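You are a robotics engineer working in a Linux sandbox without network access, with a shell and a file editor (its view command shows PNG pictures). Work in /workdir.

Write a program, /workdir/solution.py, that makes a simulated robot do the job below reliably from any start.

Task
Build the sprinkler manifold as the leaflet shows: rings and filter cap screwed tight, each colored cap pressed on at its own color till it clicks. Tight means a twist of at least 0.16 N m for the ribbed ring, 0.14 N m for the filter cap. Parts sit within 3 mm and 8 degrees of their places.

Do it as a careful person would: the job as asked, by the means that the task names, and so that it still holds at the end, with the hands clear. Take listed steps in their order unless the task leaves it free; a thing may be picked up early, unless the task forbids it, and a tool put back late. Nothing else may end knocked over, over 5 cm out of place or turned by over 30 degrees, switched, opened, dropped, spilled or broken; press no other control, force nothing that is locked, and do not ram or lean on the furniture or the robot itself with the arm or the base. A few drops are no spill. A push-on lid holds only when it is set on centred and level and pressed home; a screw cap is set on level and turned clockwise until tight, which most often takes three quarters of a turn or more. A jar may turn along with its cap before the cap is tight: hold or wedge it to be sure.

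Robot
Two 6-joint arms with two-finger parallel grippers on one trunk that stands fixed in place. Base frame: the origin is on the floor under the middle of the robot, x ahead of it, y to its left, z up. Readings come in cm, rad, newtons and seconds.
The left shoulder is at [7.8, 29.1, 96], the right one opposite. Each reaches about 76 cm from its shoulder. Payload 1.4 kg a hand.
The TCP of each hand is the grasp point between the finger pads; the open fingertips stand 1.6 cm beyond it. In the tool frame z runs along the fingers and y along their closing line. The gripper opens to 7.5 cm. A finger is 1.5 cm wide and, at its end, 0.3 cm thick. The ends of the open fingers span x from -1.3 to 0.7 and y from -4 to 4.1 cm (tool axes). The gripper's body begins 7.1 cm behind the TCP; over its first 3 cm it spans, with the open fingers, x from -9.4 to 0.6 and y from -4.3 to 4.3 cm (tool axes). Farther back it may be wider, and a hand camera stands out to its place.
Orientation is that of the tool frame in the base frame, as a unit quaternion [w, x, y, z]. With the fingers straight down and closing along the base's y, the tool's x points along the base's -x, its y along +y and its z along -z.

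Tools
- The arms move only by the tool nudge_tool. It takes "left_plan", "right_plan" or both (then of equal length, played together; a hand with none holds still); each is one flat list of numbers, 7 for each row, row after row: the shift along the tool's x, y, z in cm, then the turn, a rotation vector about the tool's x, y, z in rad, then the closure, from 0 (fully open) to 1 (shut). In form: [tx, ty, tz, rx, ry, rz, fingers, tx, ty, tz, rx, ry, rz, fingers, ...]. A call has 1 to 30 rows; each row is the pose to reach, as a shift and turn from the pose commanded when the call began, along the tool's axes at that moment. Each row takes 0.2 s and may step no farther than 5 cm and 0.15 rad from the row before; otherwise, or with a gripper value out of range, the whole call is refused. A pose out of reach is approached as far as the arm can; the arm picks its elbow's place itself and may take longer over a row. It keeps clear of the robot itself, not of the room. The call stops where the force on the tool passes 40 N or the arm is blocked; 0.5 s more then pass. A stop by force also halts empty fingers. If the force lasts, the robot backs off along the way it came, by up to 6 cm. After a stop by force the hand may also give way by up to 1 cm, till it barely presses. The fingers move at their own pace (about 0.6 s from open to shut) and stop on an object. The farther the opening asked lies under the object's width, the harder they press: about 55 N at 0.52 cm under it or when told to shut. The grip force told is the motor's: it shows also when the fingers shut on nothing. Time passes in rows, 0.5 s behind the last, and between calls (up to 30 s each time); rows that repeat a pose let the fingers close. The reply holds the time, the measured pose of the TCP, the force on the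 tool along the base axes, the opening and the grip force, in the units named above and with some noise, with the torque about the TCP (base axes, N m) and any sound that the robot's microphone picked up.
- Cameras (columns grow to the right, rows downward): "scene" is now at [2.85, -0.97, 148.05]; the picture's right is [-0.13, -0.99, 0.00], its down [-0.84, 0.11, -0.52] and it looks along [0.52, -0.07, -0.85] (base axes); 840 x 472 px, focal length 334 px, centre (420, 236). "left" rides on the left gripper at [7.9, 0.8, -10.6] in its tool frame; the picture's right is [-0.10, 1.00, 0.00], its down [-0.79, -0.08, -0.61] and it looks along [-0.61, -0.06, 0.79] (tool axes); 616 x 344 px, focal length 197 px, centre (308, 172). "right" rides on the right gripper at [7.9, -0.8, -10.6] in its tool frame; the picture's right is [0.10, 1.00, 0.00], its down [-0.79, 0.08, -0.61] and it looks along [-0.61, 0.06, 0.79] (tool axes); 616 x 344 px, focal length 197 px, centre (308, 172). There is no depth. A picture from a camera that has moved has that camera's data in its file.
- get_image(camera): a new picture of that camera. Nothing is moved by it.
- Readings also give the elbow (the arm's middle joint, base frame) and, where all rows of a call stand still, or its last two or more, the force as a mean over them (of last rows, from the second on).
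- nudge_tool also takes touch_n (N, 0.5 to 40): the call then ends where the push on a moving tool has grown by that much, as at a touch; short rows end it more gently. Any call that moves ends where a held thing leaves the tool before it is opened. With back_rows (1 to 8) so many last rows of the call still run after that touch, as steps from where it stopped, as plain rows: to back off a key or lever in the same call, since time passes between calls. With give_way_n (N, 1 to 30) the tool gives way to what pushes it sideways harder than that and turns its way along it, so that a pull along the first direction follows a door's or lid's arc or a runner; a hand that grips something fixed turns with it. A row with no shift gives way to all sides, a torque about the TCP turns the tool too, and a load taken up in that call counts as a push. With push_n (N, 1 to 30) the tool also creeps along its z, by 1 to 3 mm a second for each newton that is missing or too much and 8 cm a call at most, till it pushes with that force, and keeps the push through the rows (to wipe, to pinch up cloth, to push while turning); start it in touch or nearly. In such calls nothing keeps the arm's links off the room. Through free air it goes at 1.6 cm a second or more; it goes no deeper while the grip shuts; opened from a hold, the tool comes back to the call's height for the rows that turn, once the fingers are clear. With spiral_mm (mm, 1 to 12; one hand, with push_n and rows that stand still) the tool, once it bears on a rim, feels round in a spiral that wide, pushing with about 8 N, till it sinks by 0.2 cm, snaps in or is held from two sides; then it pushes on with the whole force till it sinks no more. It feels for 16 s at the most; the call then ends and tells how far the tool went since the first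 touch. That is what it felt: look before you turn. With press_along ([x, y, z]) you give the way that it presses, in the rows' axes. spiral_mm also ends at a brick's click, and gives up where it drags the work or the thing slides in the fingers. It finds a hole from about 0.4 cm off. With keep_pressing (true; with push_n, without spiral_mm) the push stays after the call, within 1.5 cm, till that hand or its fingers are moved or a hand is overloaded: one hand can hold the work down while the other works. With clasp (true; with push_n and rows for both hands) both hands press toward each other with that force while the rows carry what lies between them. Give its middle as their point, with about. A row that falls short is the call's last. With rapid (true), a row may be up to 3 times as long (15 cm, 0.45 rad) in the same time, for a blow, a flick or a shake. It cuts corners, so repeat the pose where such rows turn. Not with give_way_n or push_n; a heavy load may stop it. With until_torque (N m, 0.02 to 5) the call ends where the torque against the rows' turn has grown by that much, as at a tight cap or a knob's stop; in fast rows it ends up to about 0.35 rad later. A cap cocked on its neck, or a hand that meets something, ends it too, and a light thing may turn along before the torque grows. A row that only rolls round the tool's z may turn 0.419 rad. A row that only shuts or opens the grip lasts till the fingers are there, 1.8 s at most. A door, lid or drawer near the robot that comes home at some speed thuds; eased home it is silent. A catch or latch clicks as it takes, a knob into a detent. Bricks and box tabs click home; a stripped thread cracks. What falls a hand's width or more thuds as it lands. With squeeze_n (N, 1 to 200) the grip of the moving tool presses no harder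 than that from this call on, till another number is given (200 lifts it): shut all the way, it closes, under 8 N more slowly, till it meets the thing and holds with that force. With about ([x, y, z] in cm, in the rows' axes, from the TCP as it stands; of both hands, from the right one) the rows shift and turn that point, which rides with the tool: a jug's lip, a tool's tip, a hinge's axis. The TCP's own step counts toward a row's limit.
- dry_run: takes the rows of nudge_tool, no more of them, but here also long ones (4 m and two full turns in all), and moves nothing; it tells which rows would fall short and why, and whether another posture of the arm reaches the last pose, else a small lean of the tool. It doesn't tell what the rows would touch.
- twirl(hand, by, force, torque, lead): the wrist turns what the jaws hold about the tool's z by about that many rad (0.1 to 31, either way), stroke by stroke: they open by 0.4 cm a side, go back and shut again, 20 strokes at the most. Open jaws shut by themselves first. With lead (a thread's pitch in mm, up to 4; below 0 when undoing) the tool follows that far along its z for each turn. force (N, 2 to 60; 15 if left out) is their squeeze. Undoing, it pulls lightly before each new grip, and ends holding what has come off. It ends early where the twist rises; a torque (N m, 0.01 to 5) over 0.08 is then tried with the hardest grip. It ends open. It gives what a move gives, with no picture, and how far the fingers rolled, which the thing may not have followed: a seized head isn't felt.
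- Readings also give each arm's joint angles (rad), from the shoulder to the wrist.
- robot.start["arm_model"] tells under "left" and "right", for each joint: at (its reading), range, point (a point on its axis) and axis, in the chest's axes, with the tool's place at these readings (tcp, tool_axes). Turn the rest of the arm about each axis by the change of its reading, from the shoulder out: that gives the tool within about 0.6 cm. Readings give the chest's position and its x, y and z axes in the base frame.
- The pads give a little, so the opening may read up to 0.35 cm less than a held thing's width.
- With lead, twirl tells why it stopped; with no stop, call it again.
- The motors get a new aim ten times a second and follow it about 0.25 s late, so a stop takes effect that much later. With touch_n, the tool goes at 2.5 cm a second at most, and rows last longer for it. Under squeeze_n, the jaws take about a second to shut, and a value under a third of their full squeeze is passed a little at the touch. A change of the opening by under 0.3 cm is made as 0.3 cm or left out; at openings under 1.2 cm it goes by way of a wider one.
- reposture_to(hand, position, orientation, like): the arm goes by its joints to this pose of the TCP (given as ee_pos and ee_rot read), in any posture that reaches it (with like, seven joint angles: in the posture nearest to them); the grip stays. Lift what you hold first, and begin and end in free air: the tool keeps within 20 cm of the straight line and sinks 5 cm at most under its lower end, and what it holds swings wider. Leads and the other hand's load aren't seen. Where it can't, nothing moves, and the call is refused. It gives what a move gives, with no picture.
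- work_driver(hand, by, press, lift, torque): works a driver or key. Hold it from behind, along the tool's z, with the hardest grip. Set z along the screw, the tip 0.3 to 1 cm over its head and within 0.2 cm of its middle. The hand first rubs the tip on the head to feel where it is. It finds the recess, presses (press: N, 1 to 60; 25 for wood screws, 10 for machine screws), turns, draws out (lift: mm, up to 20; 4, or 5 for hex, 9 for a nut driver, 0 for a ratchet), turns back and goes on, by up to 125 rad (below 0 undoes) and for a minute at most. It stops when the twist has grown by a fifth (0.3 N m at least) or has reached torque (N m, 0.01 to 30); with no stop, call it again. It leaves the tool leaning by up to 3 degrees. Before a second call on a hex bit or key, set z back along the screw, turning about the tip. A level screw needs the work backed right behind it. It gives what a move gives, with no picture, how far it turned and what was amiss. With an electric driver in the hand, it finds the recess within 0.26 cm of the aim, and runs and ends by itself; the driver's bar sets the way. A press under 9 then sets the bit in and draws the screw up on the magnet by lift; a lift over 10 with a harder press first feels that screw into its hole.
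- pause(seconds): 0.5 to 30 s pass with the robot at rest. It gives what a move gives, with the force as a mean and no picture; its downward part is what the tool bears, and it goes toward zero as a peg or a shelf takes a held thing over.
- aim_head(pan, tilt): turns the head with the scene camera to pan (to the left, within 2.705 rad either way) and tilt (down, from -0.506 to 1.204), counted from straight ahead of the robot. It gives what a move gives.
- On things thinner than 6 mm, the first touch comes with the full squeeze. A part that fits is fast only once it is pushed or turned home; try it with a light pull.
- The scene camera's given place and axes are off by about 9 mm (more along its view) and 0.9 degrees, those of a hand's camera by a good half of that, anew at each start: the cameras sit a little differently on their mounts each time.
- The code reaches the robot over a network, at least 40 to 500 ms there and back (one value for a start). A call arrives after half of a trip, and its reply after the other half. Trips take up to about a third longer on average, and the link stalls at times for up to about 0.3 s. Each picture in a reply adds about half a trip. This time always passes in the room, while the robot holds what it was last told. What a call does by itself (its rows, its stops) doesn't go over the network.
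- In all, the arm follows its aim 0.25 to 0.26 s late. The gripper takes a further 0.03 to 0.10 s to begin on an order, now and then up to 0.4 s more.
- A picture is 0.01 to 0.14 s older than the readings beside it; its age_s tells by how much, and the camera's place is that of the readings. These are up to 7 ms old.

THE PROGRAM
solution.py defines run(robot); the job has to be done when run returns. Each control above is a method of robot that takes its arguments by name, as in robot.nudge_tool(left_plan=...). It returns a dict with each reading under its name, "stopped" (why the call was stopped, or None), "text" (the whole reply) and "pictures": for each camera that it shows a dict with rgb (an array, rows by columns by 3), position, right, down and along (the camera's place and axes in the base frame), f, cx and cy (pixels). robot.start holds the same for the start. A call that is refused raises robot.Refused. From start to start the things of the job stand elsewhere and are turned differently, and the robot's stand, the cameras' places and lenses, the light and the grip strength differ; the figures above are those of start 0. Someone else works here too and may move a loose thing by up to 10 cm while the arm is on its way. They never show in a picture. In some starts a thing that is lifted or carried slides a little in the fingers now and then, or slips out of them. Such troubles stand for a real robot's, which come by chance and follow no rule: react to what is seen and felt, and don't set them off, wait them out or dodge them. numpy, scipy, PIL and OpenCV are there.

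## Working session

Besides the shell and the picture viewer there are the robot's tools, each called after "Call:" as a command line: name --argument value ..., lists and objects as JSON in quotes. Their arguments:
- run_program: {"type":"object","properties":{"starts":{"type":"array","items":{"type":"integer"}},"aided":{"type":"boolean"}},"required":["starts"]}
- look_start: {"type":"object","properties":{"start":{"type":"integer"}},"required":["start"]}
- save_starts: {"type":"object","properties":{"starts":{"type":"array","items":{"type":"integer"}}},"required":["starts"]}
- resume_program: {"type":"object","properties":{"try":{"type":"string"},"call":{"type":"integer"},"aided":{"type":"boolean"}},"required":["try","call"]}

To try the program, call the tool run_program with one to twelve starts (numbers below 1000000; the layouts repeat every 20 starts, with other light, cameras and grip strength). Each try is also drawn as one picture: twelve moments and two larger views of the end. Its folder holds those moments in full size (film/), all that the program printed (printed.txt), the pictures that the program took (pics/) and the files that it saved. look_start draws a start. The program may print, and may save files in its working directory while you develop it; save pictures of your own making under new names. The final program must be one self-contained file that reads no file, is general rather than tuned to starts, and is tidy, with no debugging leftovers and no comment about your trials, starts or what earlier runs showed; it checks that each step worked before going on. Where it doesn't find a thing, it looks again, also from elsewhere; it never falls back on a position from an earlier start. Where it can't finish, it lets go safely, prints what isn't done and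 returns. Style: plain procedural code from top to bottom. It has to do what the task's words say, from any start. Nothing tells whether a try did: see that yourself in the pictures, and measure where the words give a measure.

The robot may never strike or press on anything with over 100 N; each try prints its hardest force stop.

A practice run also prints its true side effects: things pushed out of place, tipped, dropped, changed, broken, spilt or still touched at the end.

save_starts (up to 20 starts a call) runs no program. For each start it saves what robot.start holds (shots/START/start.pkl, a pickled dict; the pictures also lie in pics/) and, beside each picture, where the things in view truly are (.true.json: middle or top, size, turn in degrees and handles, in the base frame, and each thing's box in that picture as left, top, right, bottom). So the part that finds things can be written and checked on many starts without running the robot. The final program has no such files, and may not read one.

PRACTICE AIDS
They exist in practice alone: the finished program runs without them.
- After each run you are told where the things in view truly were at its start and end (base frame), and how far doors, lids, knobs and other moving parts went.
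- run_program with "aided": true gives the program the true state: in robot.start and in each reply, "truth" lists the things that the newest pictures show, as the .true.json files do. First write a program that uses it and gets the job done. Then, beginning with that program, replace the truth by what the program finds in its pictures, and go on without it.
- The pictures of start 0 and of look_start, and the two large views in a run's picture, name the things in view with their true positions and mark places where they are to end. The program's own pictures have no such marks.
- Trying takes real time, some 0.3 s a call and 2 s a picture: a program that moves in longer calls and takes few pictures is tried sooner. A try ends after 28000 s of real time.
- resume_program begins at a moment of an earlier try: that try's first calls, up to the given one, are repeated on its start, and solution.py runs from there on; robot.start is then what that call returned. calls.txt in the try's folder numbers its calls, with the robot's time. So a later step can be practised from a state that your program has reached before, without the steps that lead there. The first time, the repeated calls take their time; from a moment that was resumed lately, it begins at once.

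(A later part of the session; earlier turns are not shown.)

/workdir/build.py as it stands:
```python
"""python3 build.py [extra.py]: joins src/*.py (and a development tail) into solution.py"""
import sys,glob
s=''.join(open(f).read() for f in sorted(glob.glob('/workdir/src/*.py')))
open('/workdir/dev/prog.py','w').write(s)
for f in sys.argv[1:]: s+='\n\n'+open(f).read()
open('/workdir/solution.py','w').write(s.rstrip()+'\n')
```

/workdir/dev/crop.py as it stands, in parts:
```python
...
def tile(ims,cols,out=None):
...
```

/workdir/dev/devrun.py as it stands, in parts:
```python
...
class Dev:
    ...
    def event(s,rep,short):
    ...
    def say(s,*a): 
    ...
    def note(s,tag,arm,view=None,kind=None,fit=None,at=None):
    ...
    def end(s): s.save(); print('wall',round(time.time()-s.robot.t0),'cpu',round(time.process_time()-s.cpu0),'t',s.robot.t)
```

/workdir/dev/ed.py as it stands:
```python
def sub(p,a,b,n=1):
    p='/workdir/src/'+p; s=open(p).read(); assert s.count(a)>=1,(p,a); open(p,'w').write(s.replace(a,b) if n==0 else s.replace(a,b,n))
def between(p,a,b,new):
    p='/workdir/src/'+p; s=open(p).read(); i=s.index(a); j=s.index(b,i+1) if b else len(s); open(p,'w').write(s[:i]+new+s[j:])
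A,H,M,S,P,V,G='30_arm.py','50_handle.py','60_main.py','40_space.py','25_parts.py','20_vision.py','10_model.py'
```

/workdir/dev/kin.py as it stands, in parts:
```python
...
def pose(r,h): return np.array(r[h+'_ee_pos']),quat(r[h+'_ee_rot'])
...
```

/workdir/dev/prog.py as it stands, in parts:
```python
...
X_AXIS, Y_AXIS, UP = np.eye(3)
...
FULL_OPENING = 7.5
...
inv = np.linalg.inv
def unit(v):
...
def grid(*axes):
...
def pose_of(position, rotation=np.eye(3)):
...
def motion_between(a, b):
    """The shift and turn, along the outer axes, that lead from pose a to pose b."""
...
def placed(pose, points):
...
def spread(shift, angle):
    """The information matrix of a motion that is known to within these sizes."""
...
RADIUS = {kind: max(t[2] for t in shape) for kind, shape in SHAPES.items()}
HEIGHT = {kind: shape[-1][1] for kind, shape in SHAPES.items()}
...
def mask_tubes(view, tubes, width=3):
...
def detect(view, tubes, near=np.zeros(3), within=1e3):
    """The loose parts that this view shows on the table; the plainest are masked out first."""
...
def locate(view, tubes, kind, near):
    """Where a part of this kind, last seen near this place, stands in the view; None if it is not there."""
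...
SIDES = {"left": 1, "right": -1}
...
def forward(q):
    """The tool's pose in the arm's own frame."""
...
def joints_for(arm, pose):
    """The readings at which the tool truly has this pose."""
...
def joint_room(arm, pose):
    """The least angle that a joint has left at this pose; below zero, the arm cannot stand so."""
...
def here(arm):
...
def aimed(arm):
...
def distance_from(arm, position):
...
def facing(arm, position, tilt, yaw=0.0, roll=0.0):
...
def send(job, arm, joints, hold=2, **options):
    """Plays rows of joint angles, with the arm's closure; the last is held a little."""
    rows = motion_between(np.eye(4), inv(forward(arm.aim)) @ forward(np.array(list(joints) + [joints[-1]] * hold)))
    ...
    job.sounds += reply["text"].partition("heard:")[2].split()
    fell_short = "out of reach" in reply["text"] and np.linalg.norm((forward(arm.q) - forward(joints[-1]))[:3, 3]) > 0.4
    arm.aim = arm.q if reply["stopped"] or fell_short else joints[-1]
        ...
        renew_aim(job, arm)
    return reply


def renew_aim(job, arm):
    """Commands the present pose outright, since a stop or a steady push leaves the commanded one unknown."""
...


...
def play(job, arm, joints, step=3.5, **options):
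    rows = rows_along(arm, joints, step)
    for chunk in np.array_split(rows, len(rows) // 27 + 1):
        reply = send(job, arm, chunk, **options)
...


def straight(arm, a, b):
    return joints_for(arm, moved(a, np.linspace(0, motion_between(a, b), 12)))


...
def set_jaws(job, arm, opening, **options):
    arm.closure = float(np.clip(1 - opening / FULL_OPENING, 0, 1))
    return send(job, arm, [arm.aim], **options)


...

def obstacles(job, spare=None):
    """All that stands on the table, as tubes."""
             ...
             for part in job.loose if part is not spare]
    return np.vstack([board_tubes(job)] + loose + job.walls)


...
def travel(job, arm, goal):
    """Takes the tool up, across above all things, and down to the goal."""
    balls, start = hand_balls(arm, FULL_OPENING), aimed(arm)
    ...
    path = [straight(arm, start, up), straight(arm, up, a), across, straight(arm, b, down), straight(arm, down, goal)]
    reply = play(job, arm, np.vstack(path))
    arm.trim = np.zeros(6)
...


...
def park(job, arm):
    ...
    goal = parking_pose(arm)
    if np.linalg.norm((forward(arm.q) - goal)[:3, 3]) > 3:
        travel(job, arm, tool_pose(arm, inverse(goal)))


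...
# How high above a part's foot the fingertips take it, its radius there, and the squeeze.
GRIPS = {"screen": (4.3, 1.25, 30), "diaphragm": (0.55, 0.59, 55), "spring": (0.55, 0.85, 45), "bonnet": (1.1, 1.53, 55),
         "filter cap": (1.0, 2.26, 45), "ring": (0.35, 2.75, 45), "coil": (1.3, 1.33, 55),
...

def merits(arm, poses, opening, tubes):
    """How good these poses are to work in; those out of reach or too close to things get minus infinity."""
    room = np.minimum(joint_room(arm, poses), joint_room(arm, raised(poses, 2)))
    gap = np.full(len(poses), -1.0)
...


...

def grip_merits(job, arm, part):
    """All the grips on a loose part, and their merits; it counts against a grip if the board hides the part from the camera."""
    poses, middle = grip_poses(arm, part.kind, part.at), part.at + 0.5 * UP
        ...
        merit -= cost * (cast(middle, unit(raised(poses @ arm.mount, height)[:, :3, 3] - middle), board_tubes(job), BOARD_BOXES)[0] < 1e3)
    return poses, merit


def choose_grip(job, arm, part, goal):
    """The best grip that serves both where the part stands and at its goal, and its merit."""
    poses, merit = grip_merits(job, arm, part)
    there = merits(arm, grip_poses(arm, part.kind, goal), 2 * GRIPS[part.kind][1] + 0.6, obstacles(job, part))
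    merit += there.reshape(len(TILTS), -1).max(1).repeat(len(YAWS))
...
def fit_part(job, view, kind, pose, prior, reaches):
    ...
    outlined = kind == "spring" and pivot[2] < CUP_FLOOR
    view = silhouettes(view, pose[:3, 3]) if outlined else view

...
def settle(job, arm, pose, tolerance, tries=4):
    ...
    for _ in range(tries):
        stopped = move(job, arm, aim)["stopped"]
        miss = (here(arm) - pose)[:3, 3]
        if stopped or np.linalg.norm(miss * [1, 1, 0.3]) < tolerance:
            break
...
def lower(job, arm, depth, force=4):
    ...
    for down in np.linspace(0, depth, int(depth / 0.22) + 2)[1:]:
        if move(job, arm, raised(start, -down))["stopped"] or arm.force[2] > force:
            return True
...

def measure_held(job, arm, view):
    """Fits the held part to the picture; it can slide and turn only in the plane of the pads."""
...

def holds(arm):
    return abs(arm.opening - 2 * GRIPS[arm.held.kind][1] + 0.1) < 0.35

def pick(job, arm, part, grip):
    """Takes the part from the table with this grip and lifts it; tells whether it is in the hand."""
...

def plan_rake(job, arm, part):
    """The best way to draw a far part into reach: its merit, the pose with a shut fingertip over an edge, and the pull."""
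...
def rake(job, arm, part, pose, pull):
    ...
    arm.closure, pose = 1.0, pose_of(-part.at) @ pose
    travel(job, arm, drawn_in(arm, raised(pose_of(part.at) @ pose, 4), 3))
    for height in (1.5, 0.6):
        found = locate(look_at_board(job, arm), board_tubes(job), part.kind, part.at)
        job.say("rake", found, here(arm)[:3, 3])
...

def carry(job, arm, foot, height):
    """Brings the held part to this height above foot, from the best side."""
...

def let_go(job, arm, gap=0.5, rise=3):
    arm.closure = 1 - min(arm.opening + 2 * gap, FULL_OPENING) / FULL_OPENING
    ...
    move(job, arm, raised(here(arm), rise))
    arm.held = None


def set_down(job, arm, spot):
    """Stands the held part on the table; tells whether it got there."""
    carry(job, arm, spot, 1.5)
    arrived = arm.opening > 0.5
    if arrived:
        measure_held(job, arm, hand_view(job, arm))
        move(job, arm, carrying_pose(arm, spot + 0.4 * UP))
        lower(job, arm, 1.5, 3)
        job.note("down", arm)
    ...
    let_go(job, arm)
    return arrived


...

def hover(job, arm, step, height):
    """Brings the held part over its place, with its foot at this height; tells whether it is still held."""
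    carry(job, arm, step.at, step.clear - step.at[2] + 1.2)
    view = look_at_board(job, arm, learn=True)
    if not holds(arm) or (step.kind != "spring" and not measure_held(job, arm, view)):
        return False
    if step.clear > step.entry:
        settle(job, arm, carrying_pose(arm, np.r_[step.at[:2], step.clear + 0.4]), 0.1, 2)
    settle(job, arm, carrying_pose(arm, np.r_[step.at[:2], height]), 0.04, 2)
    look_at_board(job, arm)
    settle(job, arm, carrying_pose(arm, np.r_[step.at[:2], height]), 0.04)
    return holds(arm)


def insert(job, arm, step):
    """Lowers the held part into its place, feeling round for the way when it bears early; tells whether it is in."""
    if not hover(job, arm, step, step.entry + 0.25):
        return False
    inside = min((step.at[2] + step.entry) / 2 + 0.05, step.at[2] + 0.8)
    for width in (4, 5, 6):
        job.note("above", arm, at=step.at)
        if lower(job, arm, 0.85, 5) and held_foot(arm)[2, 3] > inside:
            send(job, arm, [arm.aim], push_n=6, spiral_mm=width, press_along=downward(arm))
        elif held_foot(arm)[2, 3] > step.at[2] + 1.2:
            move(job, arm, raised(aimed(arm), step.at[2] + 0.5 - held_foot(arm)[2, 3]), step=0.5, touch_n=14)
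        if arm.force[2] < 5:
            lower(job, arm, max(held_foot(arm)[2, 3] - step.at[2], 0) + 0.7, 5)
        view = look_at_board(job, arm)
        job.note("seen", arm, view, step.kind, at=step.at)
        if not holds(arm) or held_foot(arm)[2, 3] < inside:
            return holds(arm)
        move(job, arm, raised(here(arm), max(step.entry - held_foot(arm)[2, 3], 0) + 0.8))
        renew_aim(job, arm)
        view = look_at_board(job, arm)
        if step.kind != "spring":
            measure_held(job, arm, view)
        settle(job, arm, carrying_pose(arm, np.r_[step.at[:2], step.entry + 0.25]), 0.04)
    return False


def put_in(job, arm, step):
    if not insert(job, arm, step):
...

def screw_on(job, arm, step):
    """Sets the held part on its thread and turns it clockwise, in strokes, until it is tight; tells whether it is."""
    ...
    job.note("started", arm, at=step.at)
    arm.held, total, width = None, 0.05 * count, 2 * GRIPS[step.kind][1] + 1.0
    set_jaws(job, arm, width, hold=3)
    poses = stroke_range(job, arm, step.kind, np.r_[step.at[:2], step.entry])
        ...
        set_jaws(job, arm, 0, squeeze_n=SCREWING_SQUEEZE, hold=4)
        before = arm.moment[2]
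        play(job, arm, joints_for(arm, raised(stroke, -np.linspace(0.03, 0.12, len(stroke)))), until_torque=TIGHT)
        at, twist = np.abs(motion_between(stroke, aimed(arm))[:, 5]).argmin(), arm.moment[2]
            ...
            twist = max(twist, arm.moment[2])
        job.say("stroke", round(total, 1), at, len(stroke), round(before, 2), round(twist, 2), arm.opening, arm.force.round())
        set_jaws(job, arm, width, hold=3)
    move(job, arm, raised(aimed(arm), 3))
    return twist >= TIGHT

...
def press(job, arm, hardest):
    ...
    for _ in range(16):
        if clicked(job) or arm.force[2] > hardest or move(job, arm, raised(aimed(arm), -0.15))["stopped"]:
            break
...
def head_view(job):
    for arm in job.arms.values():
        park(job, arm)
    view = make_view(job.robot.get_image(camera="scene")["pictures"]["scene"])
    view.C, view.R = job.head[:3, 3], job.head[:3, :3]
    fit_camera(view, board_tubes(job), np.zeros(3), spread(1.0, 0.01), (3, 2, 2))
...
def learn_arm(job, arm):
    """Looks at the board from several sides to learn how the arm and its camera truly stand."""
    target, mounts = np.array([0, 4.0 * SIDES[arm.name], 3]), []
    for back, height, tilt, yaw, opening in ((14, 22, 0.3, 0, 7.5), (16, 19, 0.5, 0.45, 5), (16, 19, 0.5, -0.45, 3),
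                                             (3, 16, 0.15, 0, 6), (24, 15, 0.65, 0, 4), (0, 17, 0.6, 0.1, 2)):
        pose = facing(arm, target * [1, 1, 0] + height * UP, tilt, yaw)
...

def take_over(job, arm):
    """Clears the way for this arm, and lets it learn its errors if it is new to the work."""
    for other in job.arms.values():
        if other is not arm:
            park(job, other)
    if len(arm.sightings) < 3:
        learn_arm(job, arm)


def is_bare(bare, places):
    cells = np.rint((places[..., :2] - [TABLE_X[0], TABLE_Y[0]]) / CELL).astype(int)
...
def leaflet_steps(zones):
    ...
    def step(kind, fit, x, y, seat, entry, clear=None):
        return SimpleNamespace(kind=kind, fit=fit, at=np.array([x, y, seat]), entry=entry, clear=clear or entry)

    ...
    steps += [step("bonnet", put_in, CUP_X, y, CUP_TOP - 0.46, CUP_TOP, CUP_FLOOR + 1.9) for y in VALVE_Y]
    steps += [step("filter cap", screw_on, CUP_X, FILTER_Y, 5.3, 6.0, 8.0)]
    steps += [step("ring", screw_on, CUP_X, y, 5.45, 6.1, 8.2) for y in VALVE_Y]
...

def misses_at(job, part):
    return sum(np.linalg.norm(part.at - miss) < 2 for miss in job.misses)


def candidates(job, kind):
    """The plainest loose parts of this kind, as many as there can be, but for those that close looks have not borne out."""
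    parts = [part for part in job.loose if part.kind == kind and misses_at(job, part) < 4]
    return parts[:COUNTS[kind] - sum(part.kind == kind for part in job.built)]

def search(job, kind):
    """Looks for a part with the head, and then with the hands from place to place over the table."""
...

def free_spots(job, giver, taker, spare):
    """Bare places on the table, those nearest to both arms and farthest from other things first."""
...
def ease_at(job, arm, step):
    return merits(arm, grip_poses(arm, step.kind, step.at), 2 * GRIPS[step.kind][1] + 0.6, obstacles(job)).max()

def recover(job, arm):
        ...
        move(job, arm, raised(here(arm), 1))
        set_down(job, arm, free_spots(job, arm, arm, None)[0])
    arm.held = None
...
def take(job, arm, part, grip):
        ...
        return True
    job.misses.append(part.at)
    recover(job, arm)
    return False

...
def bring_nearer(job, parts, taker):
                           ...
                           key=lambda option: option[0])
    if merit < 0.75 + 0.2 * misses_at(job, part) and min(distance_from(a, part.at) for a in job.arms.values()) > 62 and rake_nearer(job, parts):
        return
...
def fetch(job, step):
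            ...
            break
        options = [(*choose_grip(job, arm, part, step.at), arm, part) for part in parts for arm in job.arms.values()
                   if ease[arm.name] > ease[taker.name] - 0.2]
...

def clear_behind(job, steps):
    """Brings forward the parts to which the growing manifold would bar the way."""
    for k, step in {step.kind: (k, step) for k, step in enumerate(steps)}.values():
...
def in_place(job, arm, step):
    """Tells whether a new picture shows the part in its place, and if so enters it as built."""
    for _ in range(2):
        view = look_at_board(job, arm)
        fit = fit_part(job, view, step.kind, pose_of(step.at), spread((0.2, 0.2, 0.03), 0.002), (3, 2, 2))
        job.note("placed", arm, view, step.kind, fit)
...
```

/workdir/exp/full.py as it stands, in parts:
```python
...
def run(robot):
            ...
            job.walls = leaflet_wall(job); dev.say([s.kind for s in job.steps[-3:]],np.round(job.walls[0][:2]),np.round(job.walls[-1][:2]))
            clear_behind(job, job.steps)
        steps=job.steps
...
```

```bash
cd /workdir/dev; awk '/checkpoint 15/,/checkpoint 16/' ../runs/027_start11/notes.txt | cut -c1-150 | head -7;  python3 shownotes.py 027_start11 "770<r['n']<840 and r['tag'] in ('table','held')"; python3 calls.py 027_start11 778 783 right 100 | cut -c1-200
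```

```text
770 == checkpoint 15 t 1386.5
770 take coil right [  8.87 -30.68   0.  ] 0.4
772 table coil [  9.14 -30.81   0.  ] d [ 0.02 -0.02  0.  ] [-0.  0. -0.] 181 0.85 T [56.3, -55.0] 0.0 0
776 table coil [  9.17 -30.81   0.02] d [0.03 0.   0.02] [-0.  0.  0.] 213 0.9 T [56.3, -55.0] 0.0 0
778 table coil [  9.17 -30.84   0.04] d [-0.   -0.04  0.04] [0. 0. 0.] 236 0.88 T [56.3, -55.0] 0.0 0
781 held coil [  9.13 -30.77   2.32] d [-0.08  0.05  0.4 ] [-0.2 -0.5 -0. ] 74 0.44 T [56.3, -54.9] 0.3 1
783 held coil [-3.98 -4.34  9.74] d [ 0.2   0.01 -0.19] [ 0.   0.1 -0. ] 60 0.43 T [43.0, -28.7] 8.0 1
778 image
779 5 cmd [-0.  0.  0.] got [ 0.   0.4 -0.1] rot [ 0.3 -0.1 -0.3] F [0.7, 0.1, -0.1] M [0.01, 0.0, 0.04] 2.57 {'squeeze_n': 55} 
780 4 cmd [ 0.   0.3 19.8] got [ 0.3 -0.2 19.5] rot [ 0.   0.1 -0. ] F [-2.8, 1.4, 0.3] M [0.0, -0.03, -0.03] 2.52  
781 image
782 15 cmd [-136.7  259.6   75.6] got [-135.4  260.7   76.6] rot [-0.1  0.3 27.6] F [-0.4, -0.4, 1.6] M [-0.03, 0.06, 0.02] 2.52  
783 image
```

View /workdir/pics/m1.png

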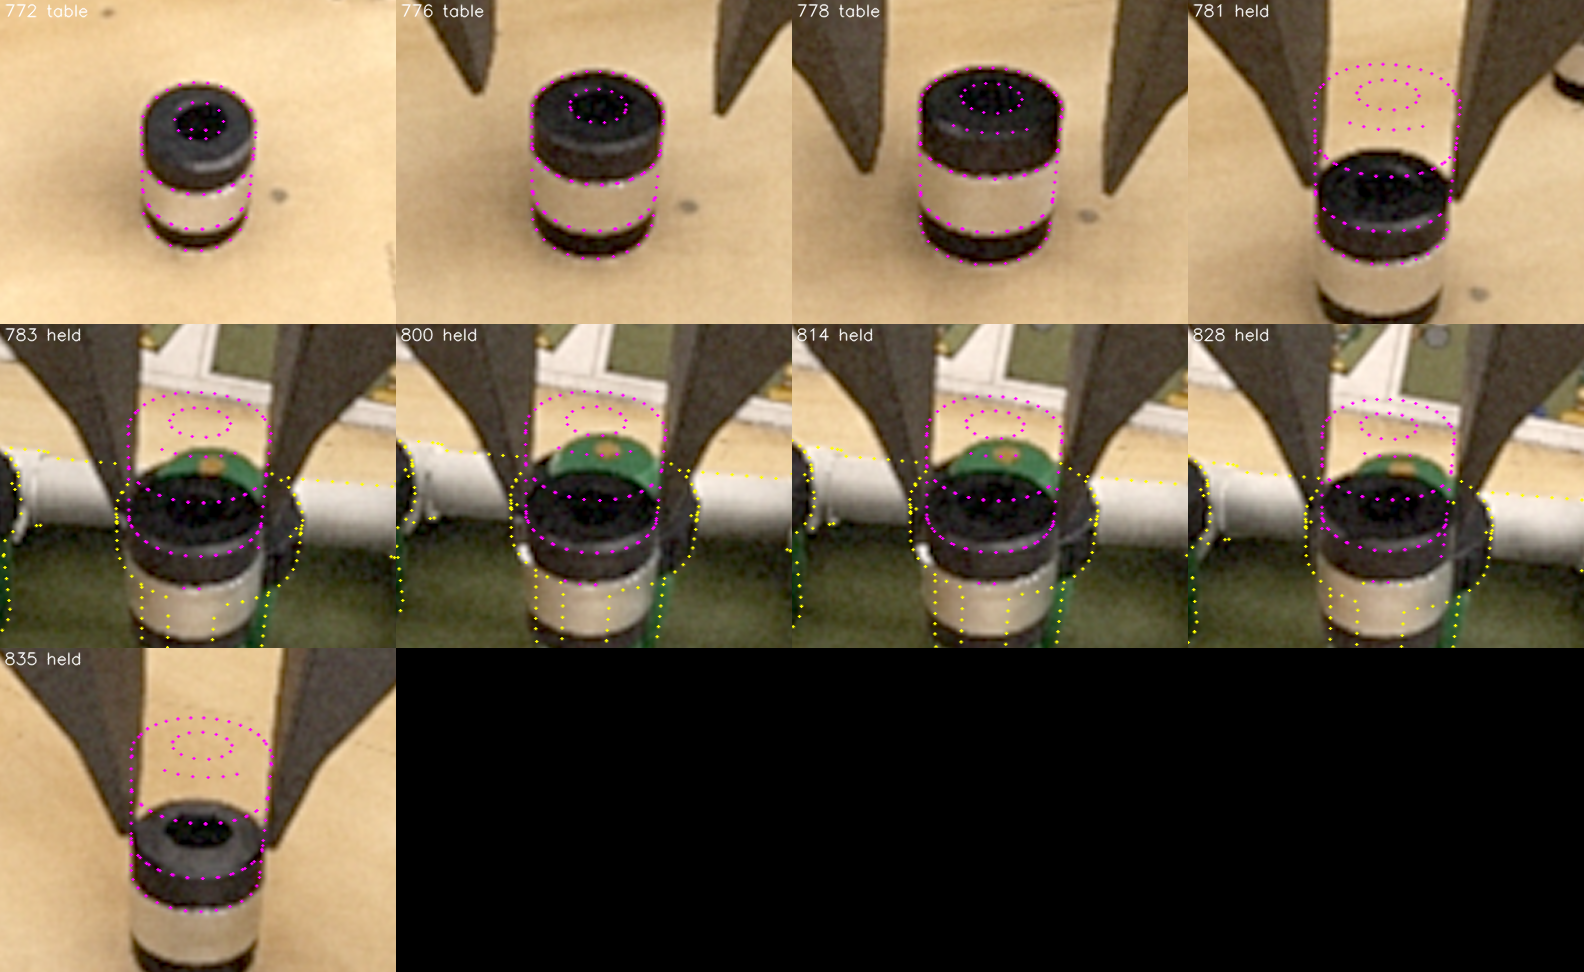

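```bash
cd /workdir/dev; cat > slides.py <<'EOF'
import sys,pickle,glob,numpy as np
np.set_printoptions(precision=2,suppress=True)
tot=0
for f in sorted(sum([glob.glob(f'/workdir/runs/{a}/notes.pkl') for a in sys.argv[1:]],[])):
    N=pickle.load(open(f,'rb')); o=[]
    for r in N:
        if r['tag']=='held':
            tot+=1; fit=r['fit']; t=r.get('truth')
            dz=fit.pose[2,3]-(t['foot_top_z'][0]-74) if t else 0
            if fit.share<.5 or (t and (abs(dz)>.55 and fit.pose[2,3]<4 or t['tilt']>7)): o.append(f"{r['n']}:{r['kind'][:4]} z{fit.pose[2,3]:.1f} dz{dz:.1f} t{t and t['tilt']} s{fit.share:.2f}/{getattr(fit,'expected',0)}")
    if o: print(f.split('/')[-2],' | '.join(o))
print(tot)
EOF
python3 slides.py '02[4-7]_*' | cut -c1-700
```

```text
027_start1 921:blue z9.8 dz-0.2 t0 s0.22/36 | 950:blue z10.3 dz0.1 t0 s0.42/38
027_start11 667:ring z2.1 dz-3.5 t0 s0.96/79 | 670:ring z1.5 dz-4.1 t0 s0.71/80 | 685:ring z2.0 dz-3.6 t0 s0.84/167 | 781:coil z2.3 dz2.0 t1 s0.44/169 | 783:coil z9.7 dz1.7 t1 s0.43/139 | 800:coil z9.1 dz1.6 t2 s0.42/141 | 814:coil z8.9 dz1.3 t2 s0.41/143 | 828:coil z9.0 dz1.1 t1 s0.38/144 | 835:coil z1.9 dz1.6 t1 s0.38/168
027_start13 640:ring z2.1 dz-3.5 t0 s1.00/143
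027_start5 892:red  z9.8 dz-0.2 t0 s0.36/36
439
```

```bash
cd /workdir/dev; awk '/checkpoint 9/,0' ../runs/027_start2/notes.txt | cut -c1-330 | head; cat > t1.py <<'EOF'
from replay import *
run='027_start2'; job=job_at(run,660); log=pickle.load(open(f'/workdir/runs/{run}/log.pkl','rb'))
for n in range(644,660):
    name,k,r=log[n]
    if name=='get_image': print(n,'img',k); continue
    for a in job.arms.values():
        if a.name+'_plan' in k or k.get('hand')==a.name:
            take_reading(a,r); P=here(a); print(n,a.name,P[:3,3],'z',P[:3,2],'x',P[:3,0],a.q,a.force,clearance(P[None],hand_balls(a,7.5),obstacles(job)),r['stopped'])
print(job.walls[0][:2],job.walls[-1][:2],[a.base[:3,3] for a in job.arms.values()])
EOF
python3 t1.py | cut -c1-260
```

```text
643 == checkpoint 9 t 1071.7
645 stock [('yellow cap', -18, -4), ('red cap', -14, -17), ('blue cap', -19, -12), ('filter cap', 1, 33), ('bonnet', -13, 39), ('ring', 0, -28), ('ring', 8, -27), ('ring', -14, -29), ('coil', 1, -36), ('coil', 18, -38), ('coil', -7, -36), ('filter cap', 29, -21)]
651 !! False stopped in row 13 (left hand): the force on the tool passed its limit at 40 N (the readings are from after the stop); the commanded pose is now the measured one 'stopped in row 13 (left hand): the force on the tool passed its limit at 40 N (the readings are from after the stop); the commanded pose is now the measure
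652 renew True [-0.15  0.03 -0.2 ]
664 !! short None ''
665 renew True [ 0.04 -0.01  0.06]
669 sought bonnet [-12.59  39.84   0.  ] 0.9373427
673 sought bonnet [-12.35  39.53   0.  ] 0.87335557
678 end 11
644 right [-45.68 -45.15  25.68] z [ 0.01 -0.   -1.  ] x [-0.31  0.95 -0.01] [-1.32  0.07  1.67  1.4   0.   -0.02] [ 0.28 -2.45  0.95] [23.99] None
645 img {'camera': 'scene'}
646 right [ -5.14 -12.65  11.87] z [ 0.01  0.   -1.  ] x [-0.98 -0.18 -0.01] [ 0.17  1.2   0.44  1.52 -0.01  0.02] [-3.17 -0.64  0.02] [3.17] None
647 img {'camera': 'right'}
648 right [ -9.95 -22.95  16.47] z [ 0.01 -0.   -1.  ] x [-1.    0.03 -0.01] [-0.06  0.79  1.02  1.34 -0.    0.02] [ 4.99 -0.73  0.74] [9.47] None
649 right [-45.64 -45.3   25.64] z [ 0.01 -0.01 -1.  ] x [-0.31  0.95 -0.01] [-1.32  0.08  1.67  1.4   0.   -0.02] [ 0.04 -2.05  0.88] [23.96] None
650 left [-2.92 36.04 18.03] z [ 0.11 -0.01 -0.99] x [-0.99  0.07 -0.11] [-0.07  0.94  0.65  1.35  0.   -0.01] [-9.28  0.62 -4.93] [16.33] None
651 left [ 0.2  25.7  13.58] z [ 0.21 -0.06 -0.98] x [-0.95  0.25 -0.21] [-0.27  1.11  0.5   1.22  0.   -0.03] [ 4.6 -0.3  0.7] [8.41] stopped in row 13 (left hand): the force on the tool passed its limit at 40 N (the readings are from after the stop); the com
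652 left [ 0.05 25.73 13.4 ] z [ 0.2  -0.05 -0.98] x [-0.95  0.25 -0.21] [-0.27  1.12  0.5   1.22  0.   -0.03] [ 8.  -2.   0.3] [8.37] None
653 img {'camera': 'left'}
654 left [-1.66 29.6  14.68] z [ 0.19 -0.04 -0.98] x [-0.96  0.19 -0.2 ] [-0.2   0.92  0.83  1.11 -0.   -0.02] [ 1.29 -0.3  -0.28] [12.94] None
655 left [-40.18  56.44  26.14] z [-0.04 -0.08 -1.  ] x [-0.55 -0.83  0.09] [ 1.05 -0.09  1.83  1.4  -0.    0.06] [0.62 2.07 1.13] [24.43] None
656 right [-19.84 -10.19  15.94] z [-0. -0. -1.] x [-0.94 -0.35  0.  ] [ 0.31  0.45  1.59  1.12 -0.01  0.  ] [-3.98 -0.42 -0.64] [13.5] None
657 img {'camera': 'right'}
658 right [-45.65 -45.46  25.66] z [ 0.01 -0.01 -1.  ] x [-0.3   0.95 -0.01] [-1.32  0.08  1.66  1.4   0.   -0.02] [-0.01 -1.09 -0.18] [23.98] None
659 left [-19.94  10.16  16.15] z [ 0. -0. -1.] x [-0.74  0.67 -0.  ] [-0.77  0.78  1.02  1.24  0.01 -0.05] [-0.13 -0.04  0.5 ] [14.01] None
[np.float64(25.6), np.float64(-21.0)] [np.float64(21.4), np.float64(21.0)] [array([-51.55,  38.1 ,  23.61]), array([-52.05, -21.9 ,  23.61])]
```

```bash
cd /workdir/dev; cat > e1.py <<'EOF'
from ed import *
# ---- arm: send/play tell whether they ended early
sub(A,'''    """Plays rows of joint angles, with the arm's closure; the last is held a little."""''','''    """Plays rows of joint angles, with the arm's closure, and holds the last a little; tells whether they ran to the end."""''')
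between(A,'    fell_short = ','def renew_aim','''    out_of_reach = "out of reach" in reply["text"]
    done = not reply["stopped"] and not (out_of_reach and np.linalg.norm((forward(arm.q) - forward(joints[-1]))[:3, 3]) > 0.4)
    arm.aim = joints[-1] if done else arm.q
    arm.aim_known &= done and not out_of_reach
    job.event(reply, not done and not reply["stopped"])
    if "push_n" in options and done:
        renew_aim(job, arm)
    return done


''')
between(A,'    for chunk in np.array_split(rows','def straight','''    return all(send(job, arm, chunk, **options) for chunk in np.array_split(rows, len(rows) // 27 + 1))


''')
sub(A,'    return send(job, arm, [arm.aim], **options)','    send(job, arm, [arm.aim], **options)')
sub(S,'"""Takes the tool up, across above all things, and down to the goal."""','"""Takes the tool up, across above all things, and down to the goal; tells whether it got there."""')
sub(S,'    reply = play(job, arm, np.vstack(path))','    arrived = play(job, arm, np.vstack(path))')
sub(S,'    return reply\n','    return arrived\n')
sub(S,'''def obstacles(job, spare=None):''','''def fixtures(job):
    return np.vstack([board_tubes(job)] + job.walls)


def obstacles(job, spare=None):''')
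sub(S,'np.vstack([board_tubes(job)] + loose + job.walls)','np.vstack([fixtures(job)] + loose)')
sub(S,'''    if np.linalg.norm((forward(arm.q) - goal)[:3, 3]) > 3:
        travel''','''    for _ in range(2):
        if np.linalg.norm((forward(arm.q) - goal)[:3, 3]) > 3:
            travel''')
# ---- handling
sub(H,'"bonnet": (1.1, 1.53, 55)','"bonnet": (1.2, 1.53, 55)')
sub(H,'''def merits(arm, poses, opening, tubes):
    """How good these poses are to work in; those out of reach or too close to things get minus infinity."""
    room = np.minimum(joint_room(arm, poses), joint_room(arm, raised(poses, 2)))''','''def merits(arm, poses, opening, tubes, rise=2):
    """How good these poses are to work in and to rise from; those out of reach or too close to things get minus infinity."""
    room = np.minimum(joint_room(arm, poses), joint_room(arm, raised(poses, rise)))''')
sub(H,'''    """All the grips on a loose part, and their merits; it counts against a grip if the board hides the part from the camera."""''','''    """All the grips on a loose part, and their merits; it counts against one if it has failed or the board blocks the view."""''')
sub(H,'''    return poses, merit


def choose_grip(job, arm, part, goal):''','''    for miss in misses_at(job, part):
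        merit -= 0.25 * (np.linalg.norm(motion_between(miss, poses)[:, 3:], axis=1) < 0.25)
    return poses, merit


def choose_grip(job, arm, part, goal, rise=2):''')
sub(H,'2 * GRIPS[part.kind][1] + 0.6, obstacles(job, part))','2 * GRIPS[part.kind][1] + 0.6, obstacles(job, part), rise)')
sub(H,'''def grip_merits(''','''def misses_at(job, part):
    """The grips that have failed where this part stands."""
    return [miss for miss in job.misses if np.linalg.norm(miss[:2, 3] - part.at[:2]) < 2]


def grip_merits(''')
sub(H,'view = silhouettes(view, pose[:3, 3]) if outlined else view','view = mask_tubes(silhouettes(view, pose[:3, 3]), job.walls) if outlined else view')
sub(H,'''        stopped = move(job, arm, aim)["stopped"]
        miss = (here(arm) - pose)[:3, 3]
        if stopped or''','''        done = move(job, arm, aim)
        miss = (here(arm) - pose)[:3, 3]
        if not done or''')
sub(H,'if move(job, arm, raised(start, -down))["stopped"] or arm','if not move(job, arm, raised(start, -down)) or arm')
sub(H,'or move(job, arm, raised(aimed(arm), -0.15))["stopped"]:','or not move(job, arm, raised(aimed(arm), -0.15)):')
between(H,'def measure_held','def holds','''def is_small(kind):
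    """Tells whether a part is too small to tell its distance by its size."""
    return RADIUS[kind] < 1


def measure_held(job, arm, view):
    """Fits the held part to the picture, also as if it had slid down; tells whether it fitted."""
    kind, tool, foot = arm.held.kind, here(arm)[:3, :3], held_foot(arm)
    sight = unit(foot[:3, 3] - view.C)
    prior = np.zeros((6, 6))
    prior[:3, :3] = np.eye(3) / 0.4 ** 2 + np.outer(sight, sight) * is_small(kind) / 0.15 ** 2
    prior[3:, 3:] = tool @ np.diag(np.array([0.01, 0.03, 0.01]) ** -2) @ tool.T
    fit = fit_part(job, view, kind, foot, prior, (7, 5, 3, 2, 2))
    for slide in np.arange(0.5, HEIGHT[kind] - GRIPS[kind][0] + 0.5, 0.5) if fit.share < 0.6 else ():
        other = fit_part(job, view, kind, raised(foot, -slide), prior, (5, 4, 3, 2, 2))
        fit = other if other.share > max(fit.share + 0.1, 0.55) else fit
    job.note("held", arm, view, kind, fit)
    if fit.share > 0.45:
        arm.held.pose = inv(here(arm)) @ fit.pose
    return fit.share > 0.45


''')
between(H,'def pick','def plan_rake','''def touch_table(job, arm):
    """Corrects the arm's height by setting the fingertips lightly on the table."""
    if lower(job, arm, 1.6, max(arm.force[2], 0) + 5):
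        tips = np.vstack([finger_corners(arm.opening, side)[:, 0] for side in (-1, 1)])
        job.say("touch", placed(here(arm), tips)[:, 2].min().round(2), arm.force.round(), arm.trim[2].round(2), np.arccos(-here(arm)[2, 2].clip(-1)).round(2))
        arm.trim[2] -= placed(here(arm), tips)[:, 2].min()


def approach(job, arm, part, grip):
    """Brings the open jaws round the part, picture by picture; tells whether they are there."""
    kind, grip = part.kind, pose_of(-part.at) @ grip
    arm.closure = 1 - jaw_width(kind) / FULL_OPENING
    if not travel(job, arm, drawn_in(arm, raised(pose_of(part.at) @ grip, 6))):
        return False
    view = look_at_board(job, arm)
    found = locate(view, fixtures(job), kind, part.at)
    if found is None or np.linalg.norm(found - part.at) > 2.5:
        return False
    part.at = found
    for height, doubt in ((2, 0.4), (0, 0.4), (0, 0.2), (0, 0.2), (None, 0.2)):
        prior = spread((doubt, doubt, 0.04 if is_small(kind) else 0.6 * doubt), 0.002)
        fit = fit_part(job, view, kind, pose_of(part.at), prior, (7, 4, 3, 2, 2))
        job.note("table", arm, view, kind, fit)
        if fit.share > 0.22:
            part.at = fit.pose[:3, 3] * [1, 1, 0]
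            arm.trim[2] -= fit.pose[2, 3]
        elif fit.expected > 30:
            return False
        goal = pose_of(part.at) @ grip
        miss = np.linalg.norm((here(arm) - goal)[:3, 3])
        if miss < 0.17 or height is None:
            return miss < 0.45
        if height and is_small(kind) and move(job, arm, raised(goal, height)) and move(job, arm, raised(goal, 0.2)):
            touch_table(job, arm)
        settle(job, arm, raised(goal, height), 0.08)
        view = hand_view(job, arm)


def pick(job, arm, part, grip):
    """Takes the part from the table with this grip and lifts it; tells whether it is in the hand."""
    if not approach(job, arm, part, grip):
        return False
    arm.held = SimpleNamespace(kind=part.kind, pose=inv(here(arm)) @ pose_of(part.at))
    arm.held.pose[1, 3] = 0
    set_jaws(job, arm, 0, squeeze_n=GRIPS[part.kind][2], hold=4)
    if not holds(arm):
        let_go(job, arm, 0.8)
        return False
    job.loose = [other for other in job.loose if other is not part]
    move(job, arm, raised(here(arm), 2))
    measure_held(job, arm, hand_view(job, arm))
    return holds(arm)


''')
sub(H,'''    travel(job, arm, drawn_in(arm, raised(pose_of(part.at) @ pose, 4), 3))
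''','''    if not travel(job, arm, drawn_in(arm, raised(pose_of(part.at) @ pose, 4), 3)):
        return False
''')
sub(H,'locate(look_at_board(job, arm), board_tubes(job), part.kind','locate(look_at_board(job, arm), fixtures(job), part.kind')
between(H,'def carry(','def let_go','''def best_carrying(job, arm, foot, rise):
    """Of those poses, the one with the highest merit, and that merit."""
    poses = carrying_poses(arm, foot)
    merit = merits(arm, poses, arm.opening + 0.6, obstacles(job), rise)
    return poses[merit.argmax() if merit.max() > -np.inf else joint_room(arm, raised(poses, rise)).argmax()], merit.max()


def carry(job, arm, foot, rise):
    """Brings the held part to this height above foot, from the best side; tells whether it got there."""
    goal = raised(best_carrying(job, arm, foot, rise)[0], rise)
    return any(arm.opening > 0.5 and travel(job, arm, goal) for _ in range(2))


''')
sub(H,'''    carry(job, arm, spot, 1.5)
    arrived = arm.opening > 0.5
''','''    carry(job, arm, spot, 2)
    arrived = arm.opening > 0.5
''')
sub(H,'''        move(job, arm, carrying_pose(arm, spot + 0.4 * UP))
        lower(job, arm, 1.5, 3)''','''        move(job, arm, carrying_pose(arm, spot + 0.5 * UP))
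        lower(job, arm, 1.8, 3)''')
between(H,'def hover','def put_in','''def hover(job, arm, step, height):
    """Brings the held part over its place, with its foot at this height; tells whether it is there."""
    if not carry(job, arm, step.at, step.rise):
        return False
    view, target = look_at_board(job, arm, learn=True), np.r_[step.at[:2], height]
    measured = step.kind != "spring" and measure_held(job, arm, view)
    if not holds(arm) or not (measured or is_small(step.kind)):
        return False
    if step.clear > step.entry:
        settle(job, arm, carrying_pose(arm, np.r_[step.at[:2], step.clear + 0.4]), 0.1, 2)
    settle(job, arm, carrying_pose(arm, target), 0.04, 2)
    look_at_board(job, arm)
    settle(job, arm, carrying_pose(arm, target), 0.04)
    return holds(arm) and np.linalg.norm(held_foot(arm)[:3, 3] - target) < 0.5


def feel_round(job, arm, width):
    send(job, arm, [arm.aim], push_n=6, spiral_mm=width, press_along=downward(arm))


def insert(job, arm, step):
    """Lowers the held part into its place, feeling round for the way when it bears early; tells whether it is in."""
    if not hover(job, arm, step, step.entry + 0.25):
        return False
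    inside = min((step.at[2] + step.entry) / 2 + 0.05, step.at[2] + 0.8)
    for width in (4, 5, 6):
        job.note("above", arm, at=step.at)
        if lower(job, arm, 0.85, 5) and held_foot(arm)[2, 3] > inside:
            feel_round(job, arm, width)
        elif held_foot(arm)[2, 3] > step.at[2] + 1.2:
            move(job, arm, raised(aimed(arm), step.at[2] + 0.5 - held_foot(arm)[2, 3]), step=0.5, touch_n=14)
        if arm.force[2] < 5:
            lower(job, arm, max(held_foot(arm)[2, 3] - step.at[2], 0) + 0.7, 5)
        view = look_at_board(job, arm)
        job.note("seen", arm, view, step.kind, at=step.at)
        if not holds(arm):
            break
        if held_foot(arm)[2, 3] < inside and np.linalg.norm(held_foot(arm)[:2, 3] - step.at[:2]) < 1:
            return True
        move(job, arm, raised(here(arm), max(step.entry - held_foot(arm)[2, 3], 0) + 0.8))
        renew_aim(job, arm)
        view = look_at_board(job, arm)
        if step.kind != "spring":
            measure_held(job, arm, view)
        settle(job, arm, carrying_pose(arm, np.r_[step.at[:2], step.entry + 0.25]), 0.04)
    return False


''')
between(H,'def screw_on','    arm.held, total','''def start_thread(job, arm, step):
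    """Sets the held part on its thread and gives it a first turn; gives that angle, or 0 if it does not sit."""
    if not hover(job, arm, step, step.entry + 0.6):
        return 0
    for width in (3, 4, None):
        lower(job, arm, 2)
        job.note("landed", arm, look_at_board(job, arm), step.kind, at=step.at)
        if held_foot(arm)[2, 3] < step.entry + (0.2 if width == 3 else 0.3):
            break
        if width is None:
            return 0
        feel_round(job, arm, width)
    first = turned(aimed(arm), held_foot(arm)[:3, 3], np.linspace(0, -0.6, 13))
    count = max(np.argmin(np.r_[merits(arm, first, arm.opening, obstacles(job)) > -np.inf, False]), 2)
    play(job, arm, joints_for(arm, raised(first, -np.linspace(0, 0.08, 13))[:count]))
    if arm.force[2] < 3:
        lower(job, arm, 0.4, 3)
    job.note("started", arm, at=step.at)
    return 0.05 * count


def screw_on(job, arm, step):
    """Turns the held part clockwise onto its thread, in strokes, until it is tight; tells whether it is."""
    total, width = start_thread(job, arm, step), 2 * GRIPS[step.kind][1] + 1.0
    if not total:
        return False
''')
sub(H,'''    arm.held, total, width = None, 0.05 * count, 2 * GRIPS[step.kind][1] + 1.0
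''','''    arm.held = None
''')
sub(H,'''        before = arm.moment[2]
''','''        if abs(arm.opening - width + 1.1) > 0.5:
            break
''')
sub(H,'round(before, 2), ','')
sub(H,'''    move(job, arm, raised(aimed(arm), 3))
    return twist''','''    let_go(job, arm, max(width - arm.opening, 0) / 2)
    return twist''')
# ---- main
sub(M,'entry=entry, clear=clear or entry)','entry=entry, clear=clear or entry,\n                               rise=(clear or entry) - seat + 1.2)')
sub(M,'FILTER_Y, 5.3, 6.0, 8.0)','FILTER_Y, 5.3, 6.1, 8.0)')
between(M,'def misses_at','def candidates','')
sub(M,'misses_at(job, part) < 4','len(misses_at(job, part)) < 5')
sub(M,'0.2 * misses_at(job, part)','0.2 * len(misses_at(job, part))')
between(M,'def search','def free_spots','''def look_at_spot(job, spot):
    """A picture of this place on the table from the nearer hand; None if that has no room to take one."""
    arm = min(job.arms.values(), key=lambda arm: distance_from(arm, spot))
    poses = facing(arm, np.tile(spot, (len(TILTS), 1)), TILTS) @ pose_of([3, 0, -16])
    good = (joint_room(arm, poses) > 0.1) & (clearance(poses, hand_balls(arm, FULL_OPENING), obstacles(job)) > 2)
    if not good.any():
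        return None
    take_over(job, arm)
    arm.closure = 0.0
    travel(job, arm, poses[good.argmax()])
    return look_at_board(job, arm)


def search(job, kind):
    """Looks for a part with the head, and then with the hands from place to place over the table."""
    survey(job)
    for spot in sorted(grid([-15, 0, 15], [-44, -22, 0, 22, 44], [0]), key=lambda spot: (abs(spot[1]), -spot[0])):
        view = None if candidates(job, kind) else look_at_spot(job, spot)
        for match in detect(view, fixtures(job), spot, 16) if view else ():
            if match.kind == kind and (match.share > 0.7 or room_at(job, match.at) > RADIUS[kind]):
                job.say("sought", kind, match.at, match.share)
                job.loose = [match] + [part for part in job.loose if np.linalg.norm(part.at - match.at) > 2]
    return candidates(job, kind)


''')
sub(M,'2 * GRIPS[step.kind][1] + 0.6, obstacles(job)).max()','2 * GRIPS[step.kind][1] + 0.6, obstacles(job), step.rise).max()')
sub(M,'''        set_down(job, arm, free_spots(job, arm, arm, None)[0])''','''        set_down(job, arm, max(free_spots(job, arm, arm, None), key=lambda spot: best_carrying(job, arm, spot, 2)[1]))''')
sub(M,'''    job.misses.append(part.at)
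    recover(job, arm)
    return False''','''    job.misses.append(grip)
    recover(job, arm)
    return False''')
sub(M,'job.misses.append(part.at)','job.misses.append(pose_of(part.at))',0)
sub(M,'choose_grip(job, arm, part, step.at), arm','choose_grip(job, arm, part, step.at, step.rise), arm')
between(M,'def take_over','def is_bare','''def take_over(job, arm):
    """Clears the way for this arm."""
    for other in job.arms.values():
        if other is not arm:
            park(job, other)


''')
sub(M,'''    target, mounts = np.array([0, 4.0 * SIDES[arm.name], 3]), []
''','''    target, mounts = np.array([0, 4.0 * SIDES[arm.name], 3]), []
    take_over(job, arm)
''')
sub(M,'''    clear_behind(job, steps)
    while''','''    for arm in job.arms.values():
        learn_arm(job, arm)
    clear_behind(job, steps)
    while''')
EOF
python3 e1.py && cd .. && sed -i 's/^            clear_behind(job, job.steps)/            for arm in job.arms.values(): learn_arm(job, arm)\n            clear_behind(job, job.steps)/' exp/full.py && python3 build.py exp/full.py && python3 -m pyflakes dev/prog.py; grep -n 'stopped"\]' src/*.py; sed -n '/^def screw_on/,/^def clicked/p' src/50_handle.py
```

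```text
src/30_arm.py:119:    done = not reply["stopped"] and not (out_of_reach and np.linalg.norm((forward(arm.q) - forward(joints[-1]))[:3, 3]) > 0.4)
src/30_arm.py:122:    job.event(reply, not done and not reply["stopped"])
def screw_on(job, arm, step):
    """Turns the held part clockwise onto its thread, in strokes, until it is tight; tells whether it is."""
    total, width = start_thread(job, arm, step), 2 * GRIPS[step.kind][1] + 1.0
    if not total:
        return False
    arm.held = None
    set_jaws(job, arm, width, hold=3)
    poses = stroke_range(job, arm, step.kind, np.r_[step.at[:2], step.entry])
    at, twist = len(poses) // 2, 0
    travel(job, arm, raised(poses[at], 0.5))
    look_at_board(job, arm)
    while total < 25 and twist < TIGHT:
        stroke = raised(poses, -min(THREAD_LEAD * total / (2 * np.pi), step.entry - step.at[2]))
        play(job, arm, np.vstack([arm.aim, joints_for(arm, stroke[at::-1])]))
        set_jaws(job, arm, 0, squeeze_n=SCREWING_SQUEEZE, hold=4)
        if abs(arm.opening - width + 1.1) > 0.5:
            break
        play(job, arm, joints_for(arm, raised(stroke, -np.linspace(0.03, 0.12, len(stroke)))), until_torque=TIGHT)
        at, twist = np.abs(motion_between(stroke, aimed(arm))[:, 5]).argmin(), arm.moment[2]
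        total += 0.1 * at + 0.05
        if at < len(stroke) - 2:
            send(job, arm, joints_for(arm, turned(aimed(arm), step.at, np.array([-0.035, -0.07]))))
            twist = max(twist, arm.moment[2])
        job.say("stroke", round(total, 1), at, len(stroke), round(twist, 2), arm.opening, arm.force.round())
        set_jaws(job, arm, width, hold=3)
    let_go(job, arm, max(width - arm.opening, 0) / 2)
    return twist >= TIGHT
def clicked(job):
python3.13: No module named pyflakes
```

```bash
cd /workdir; cat > dev/lint.py <<'EOF'
import ast,sys,builtins,symtable
src=open(sys.argv[1]).read(); top=symtable.symtable(src,'x','exec'); G={s.get_name() for s in top.get_symbols() if s.is_assigned() or s.is_imported() or s.is_namespace()}
used=set()
def walk(t):
    for s in t.get_symbols():
        if s.is_referenced() and (s.is_global() or t is top):
            used.add(s.get_name())
            if s.get_name() not in G and not hasattr(builtins,s.get_name()): print('undefined',s.get_name(),'in',t.get_name())
        if t is not top and s.is_local() and not s.is_referenced() and s.get_name() not in ('_','.0') and not any(s.get_name() in [x.get_name() for x in c.get_symbols()] for c in t.get_children()): print('unused local',s.get_name(),'in',t.get_name())
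    for c in t.get_children(): walk(c)
walk(top); print('unused',sorted(G-used)); print('long',[i+1 for i,l in enumerate(src.split('\n')) if len(l)>140])
EOF
python3 dev/lint.py dev/prog.py; grep -n "^CK" exp/full.py; rm -rf runs/0[01]*_start*/pics runs/02[0-3]_*/pics; df -h /workdir | tail -1
```

```text
unused local foot in part_tubes
unused local axis in part_tubes
unused local near in detect
unused local within in detect
unused local least in detect
unused local wood in detect
unused local kind in locate
unused local wood in locate
unused local along in rows_along
unused local opening in finger_corners
unused local side in finger_corners
unused local z in finger_corners
unused local thickness in finger_corners
unused local spare in obstacles
unused local opening in hand_balls
unused local low in hand_balls
unused local high in hand_balls
unused local thickness in hand_balls
unused local part in misses_at
unused local a in lambda
unused local k in lambda
unused local front in survey
unused ['run']
long [987, 1479]
3:CK=None
/dev/vda        252G  2.9G   79G   4% /
```

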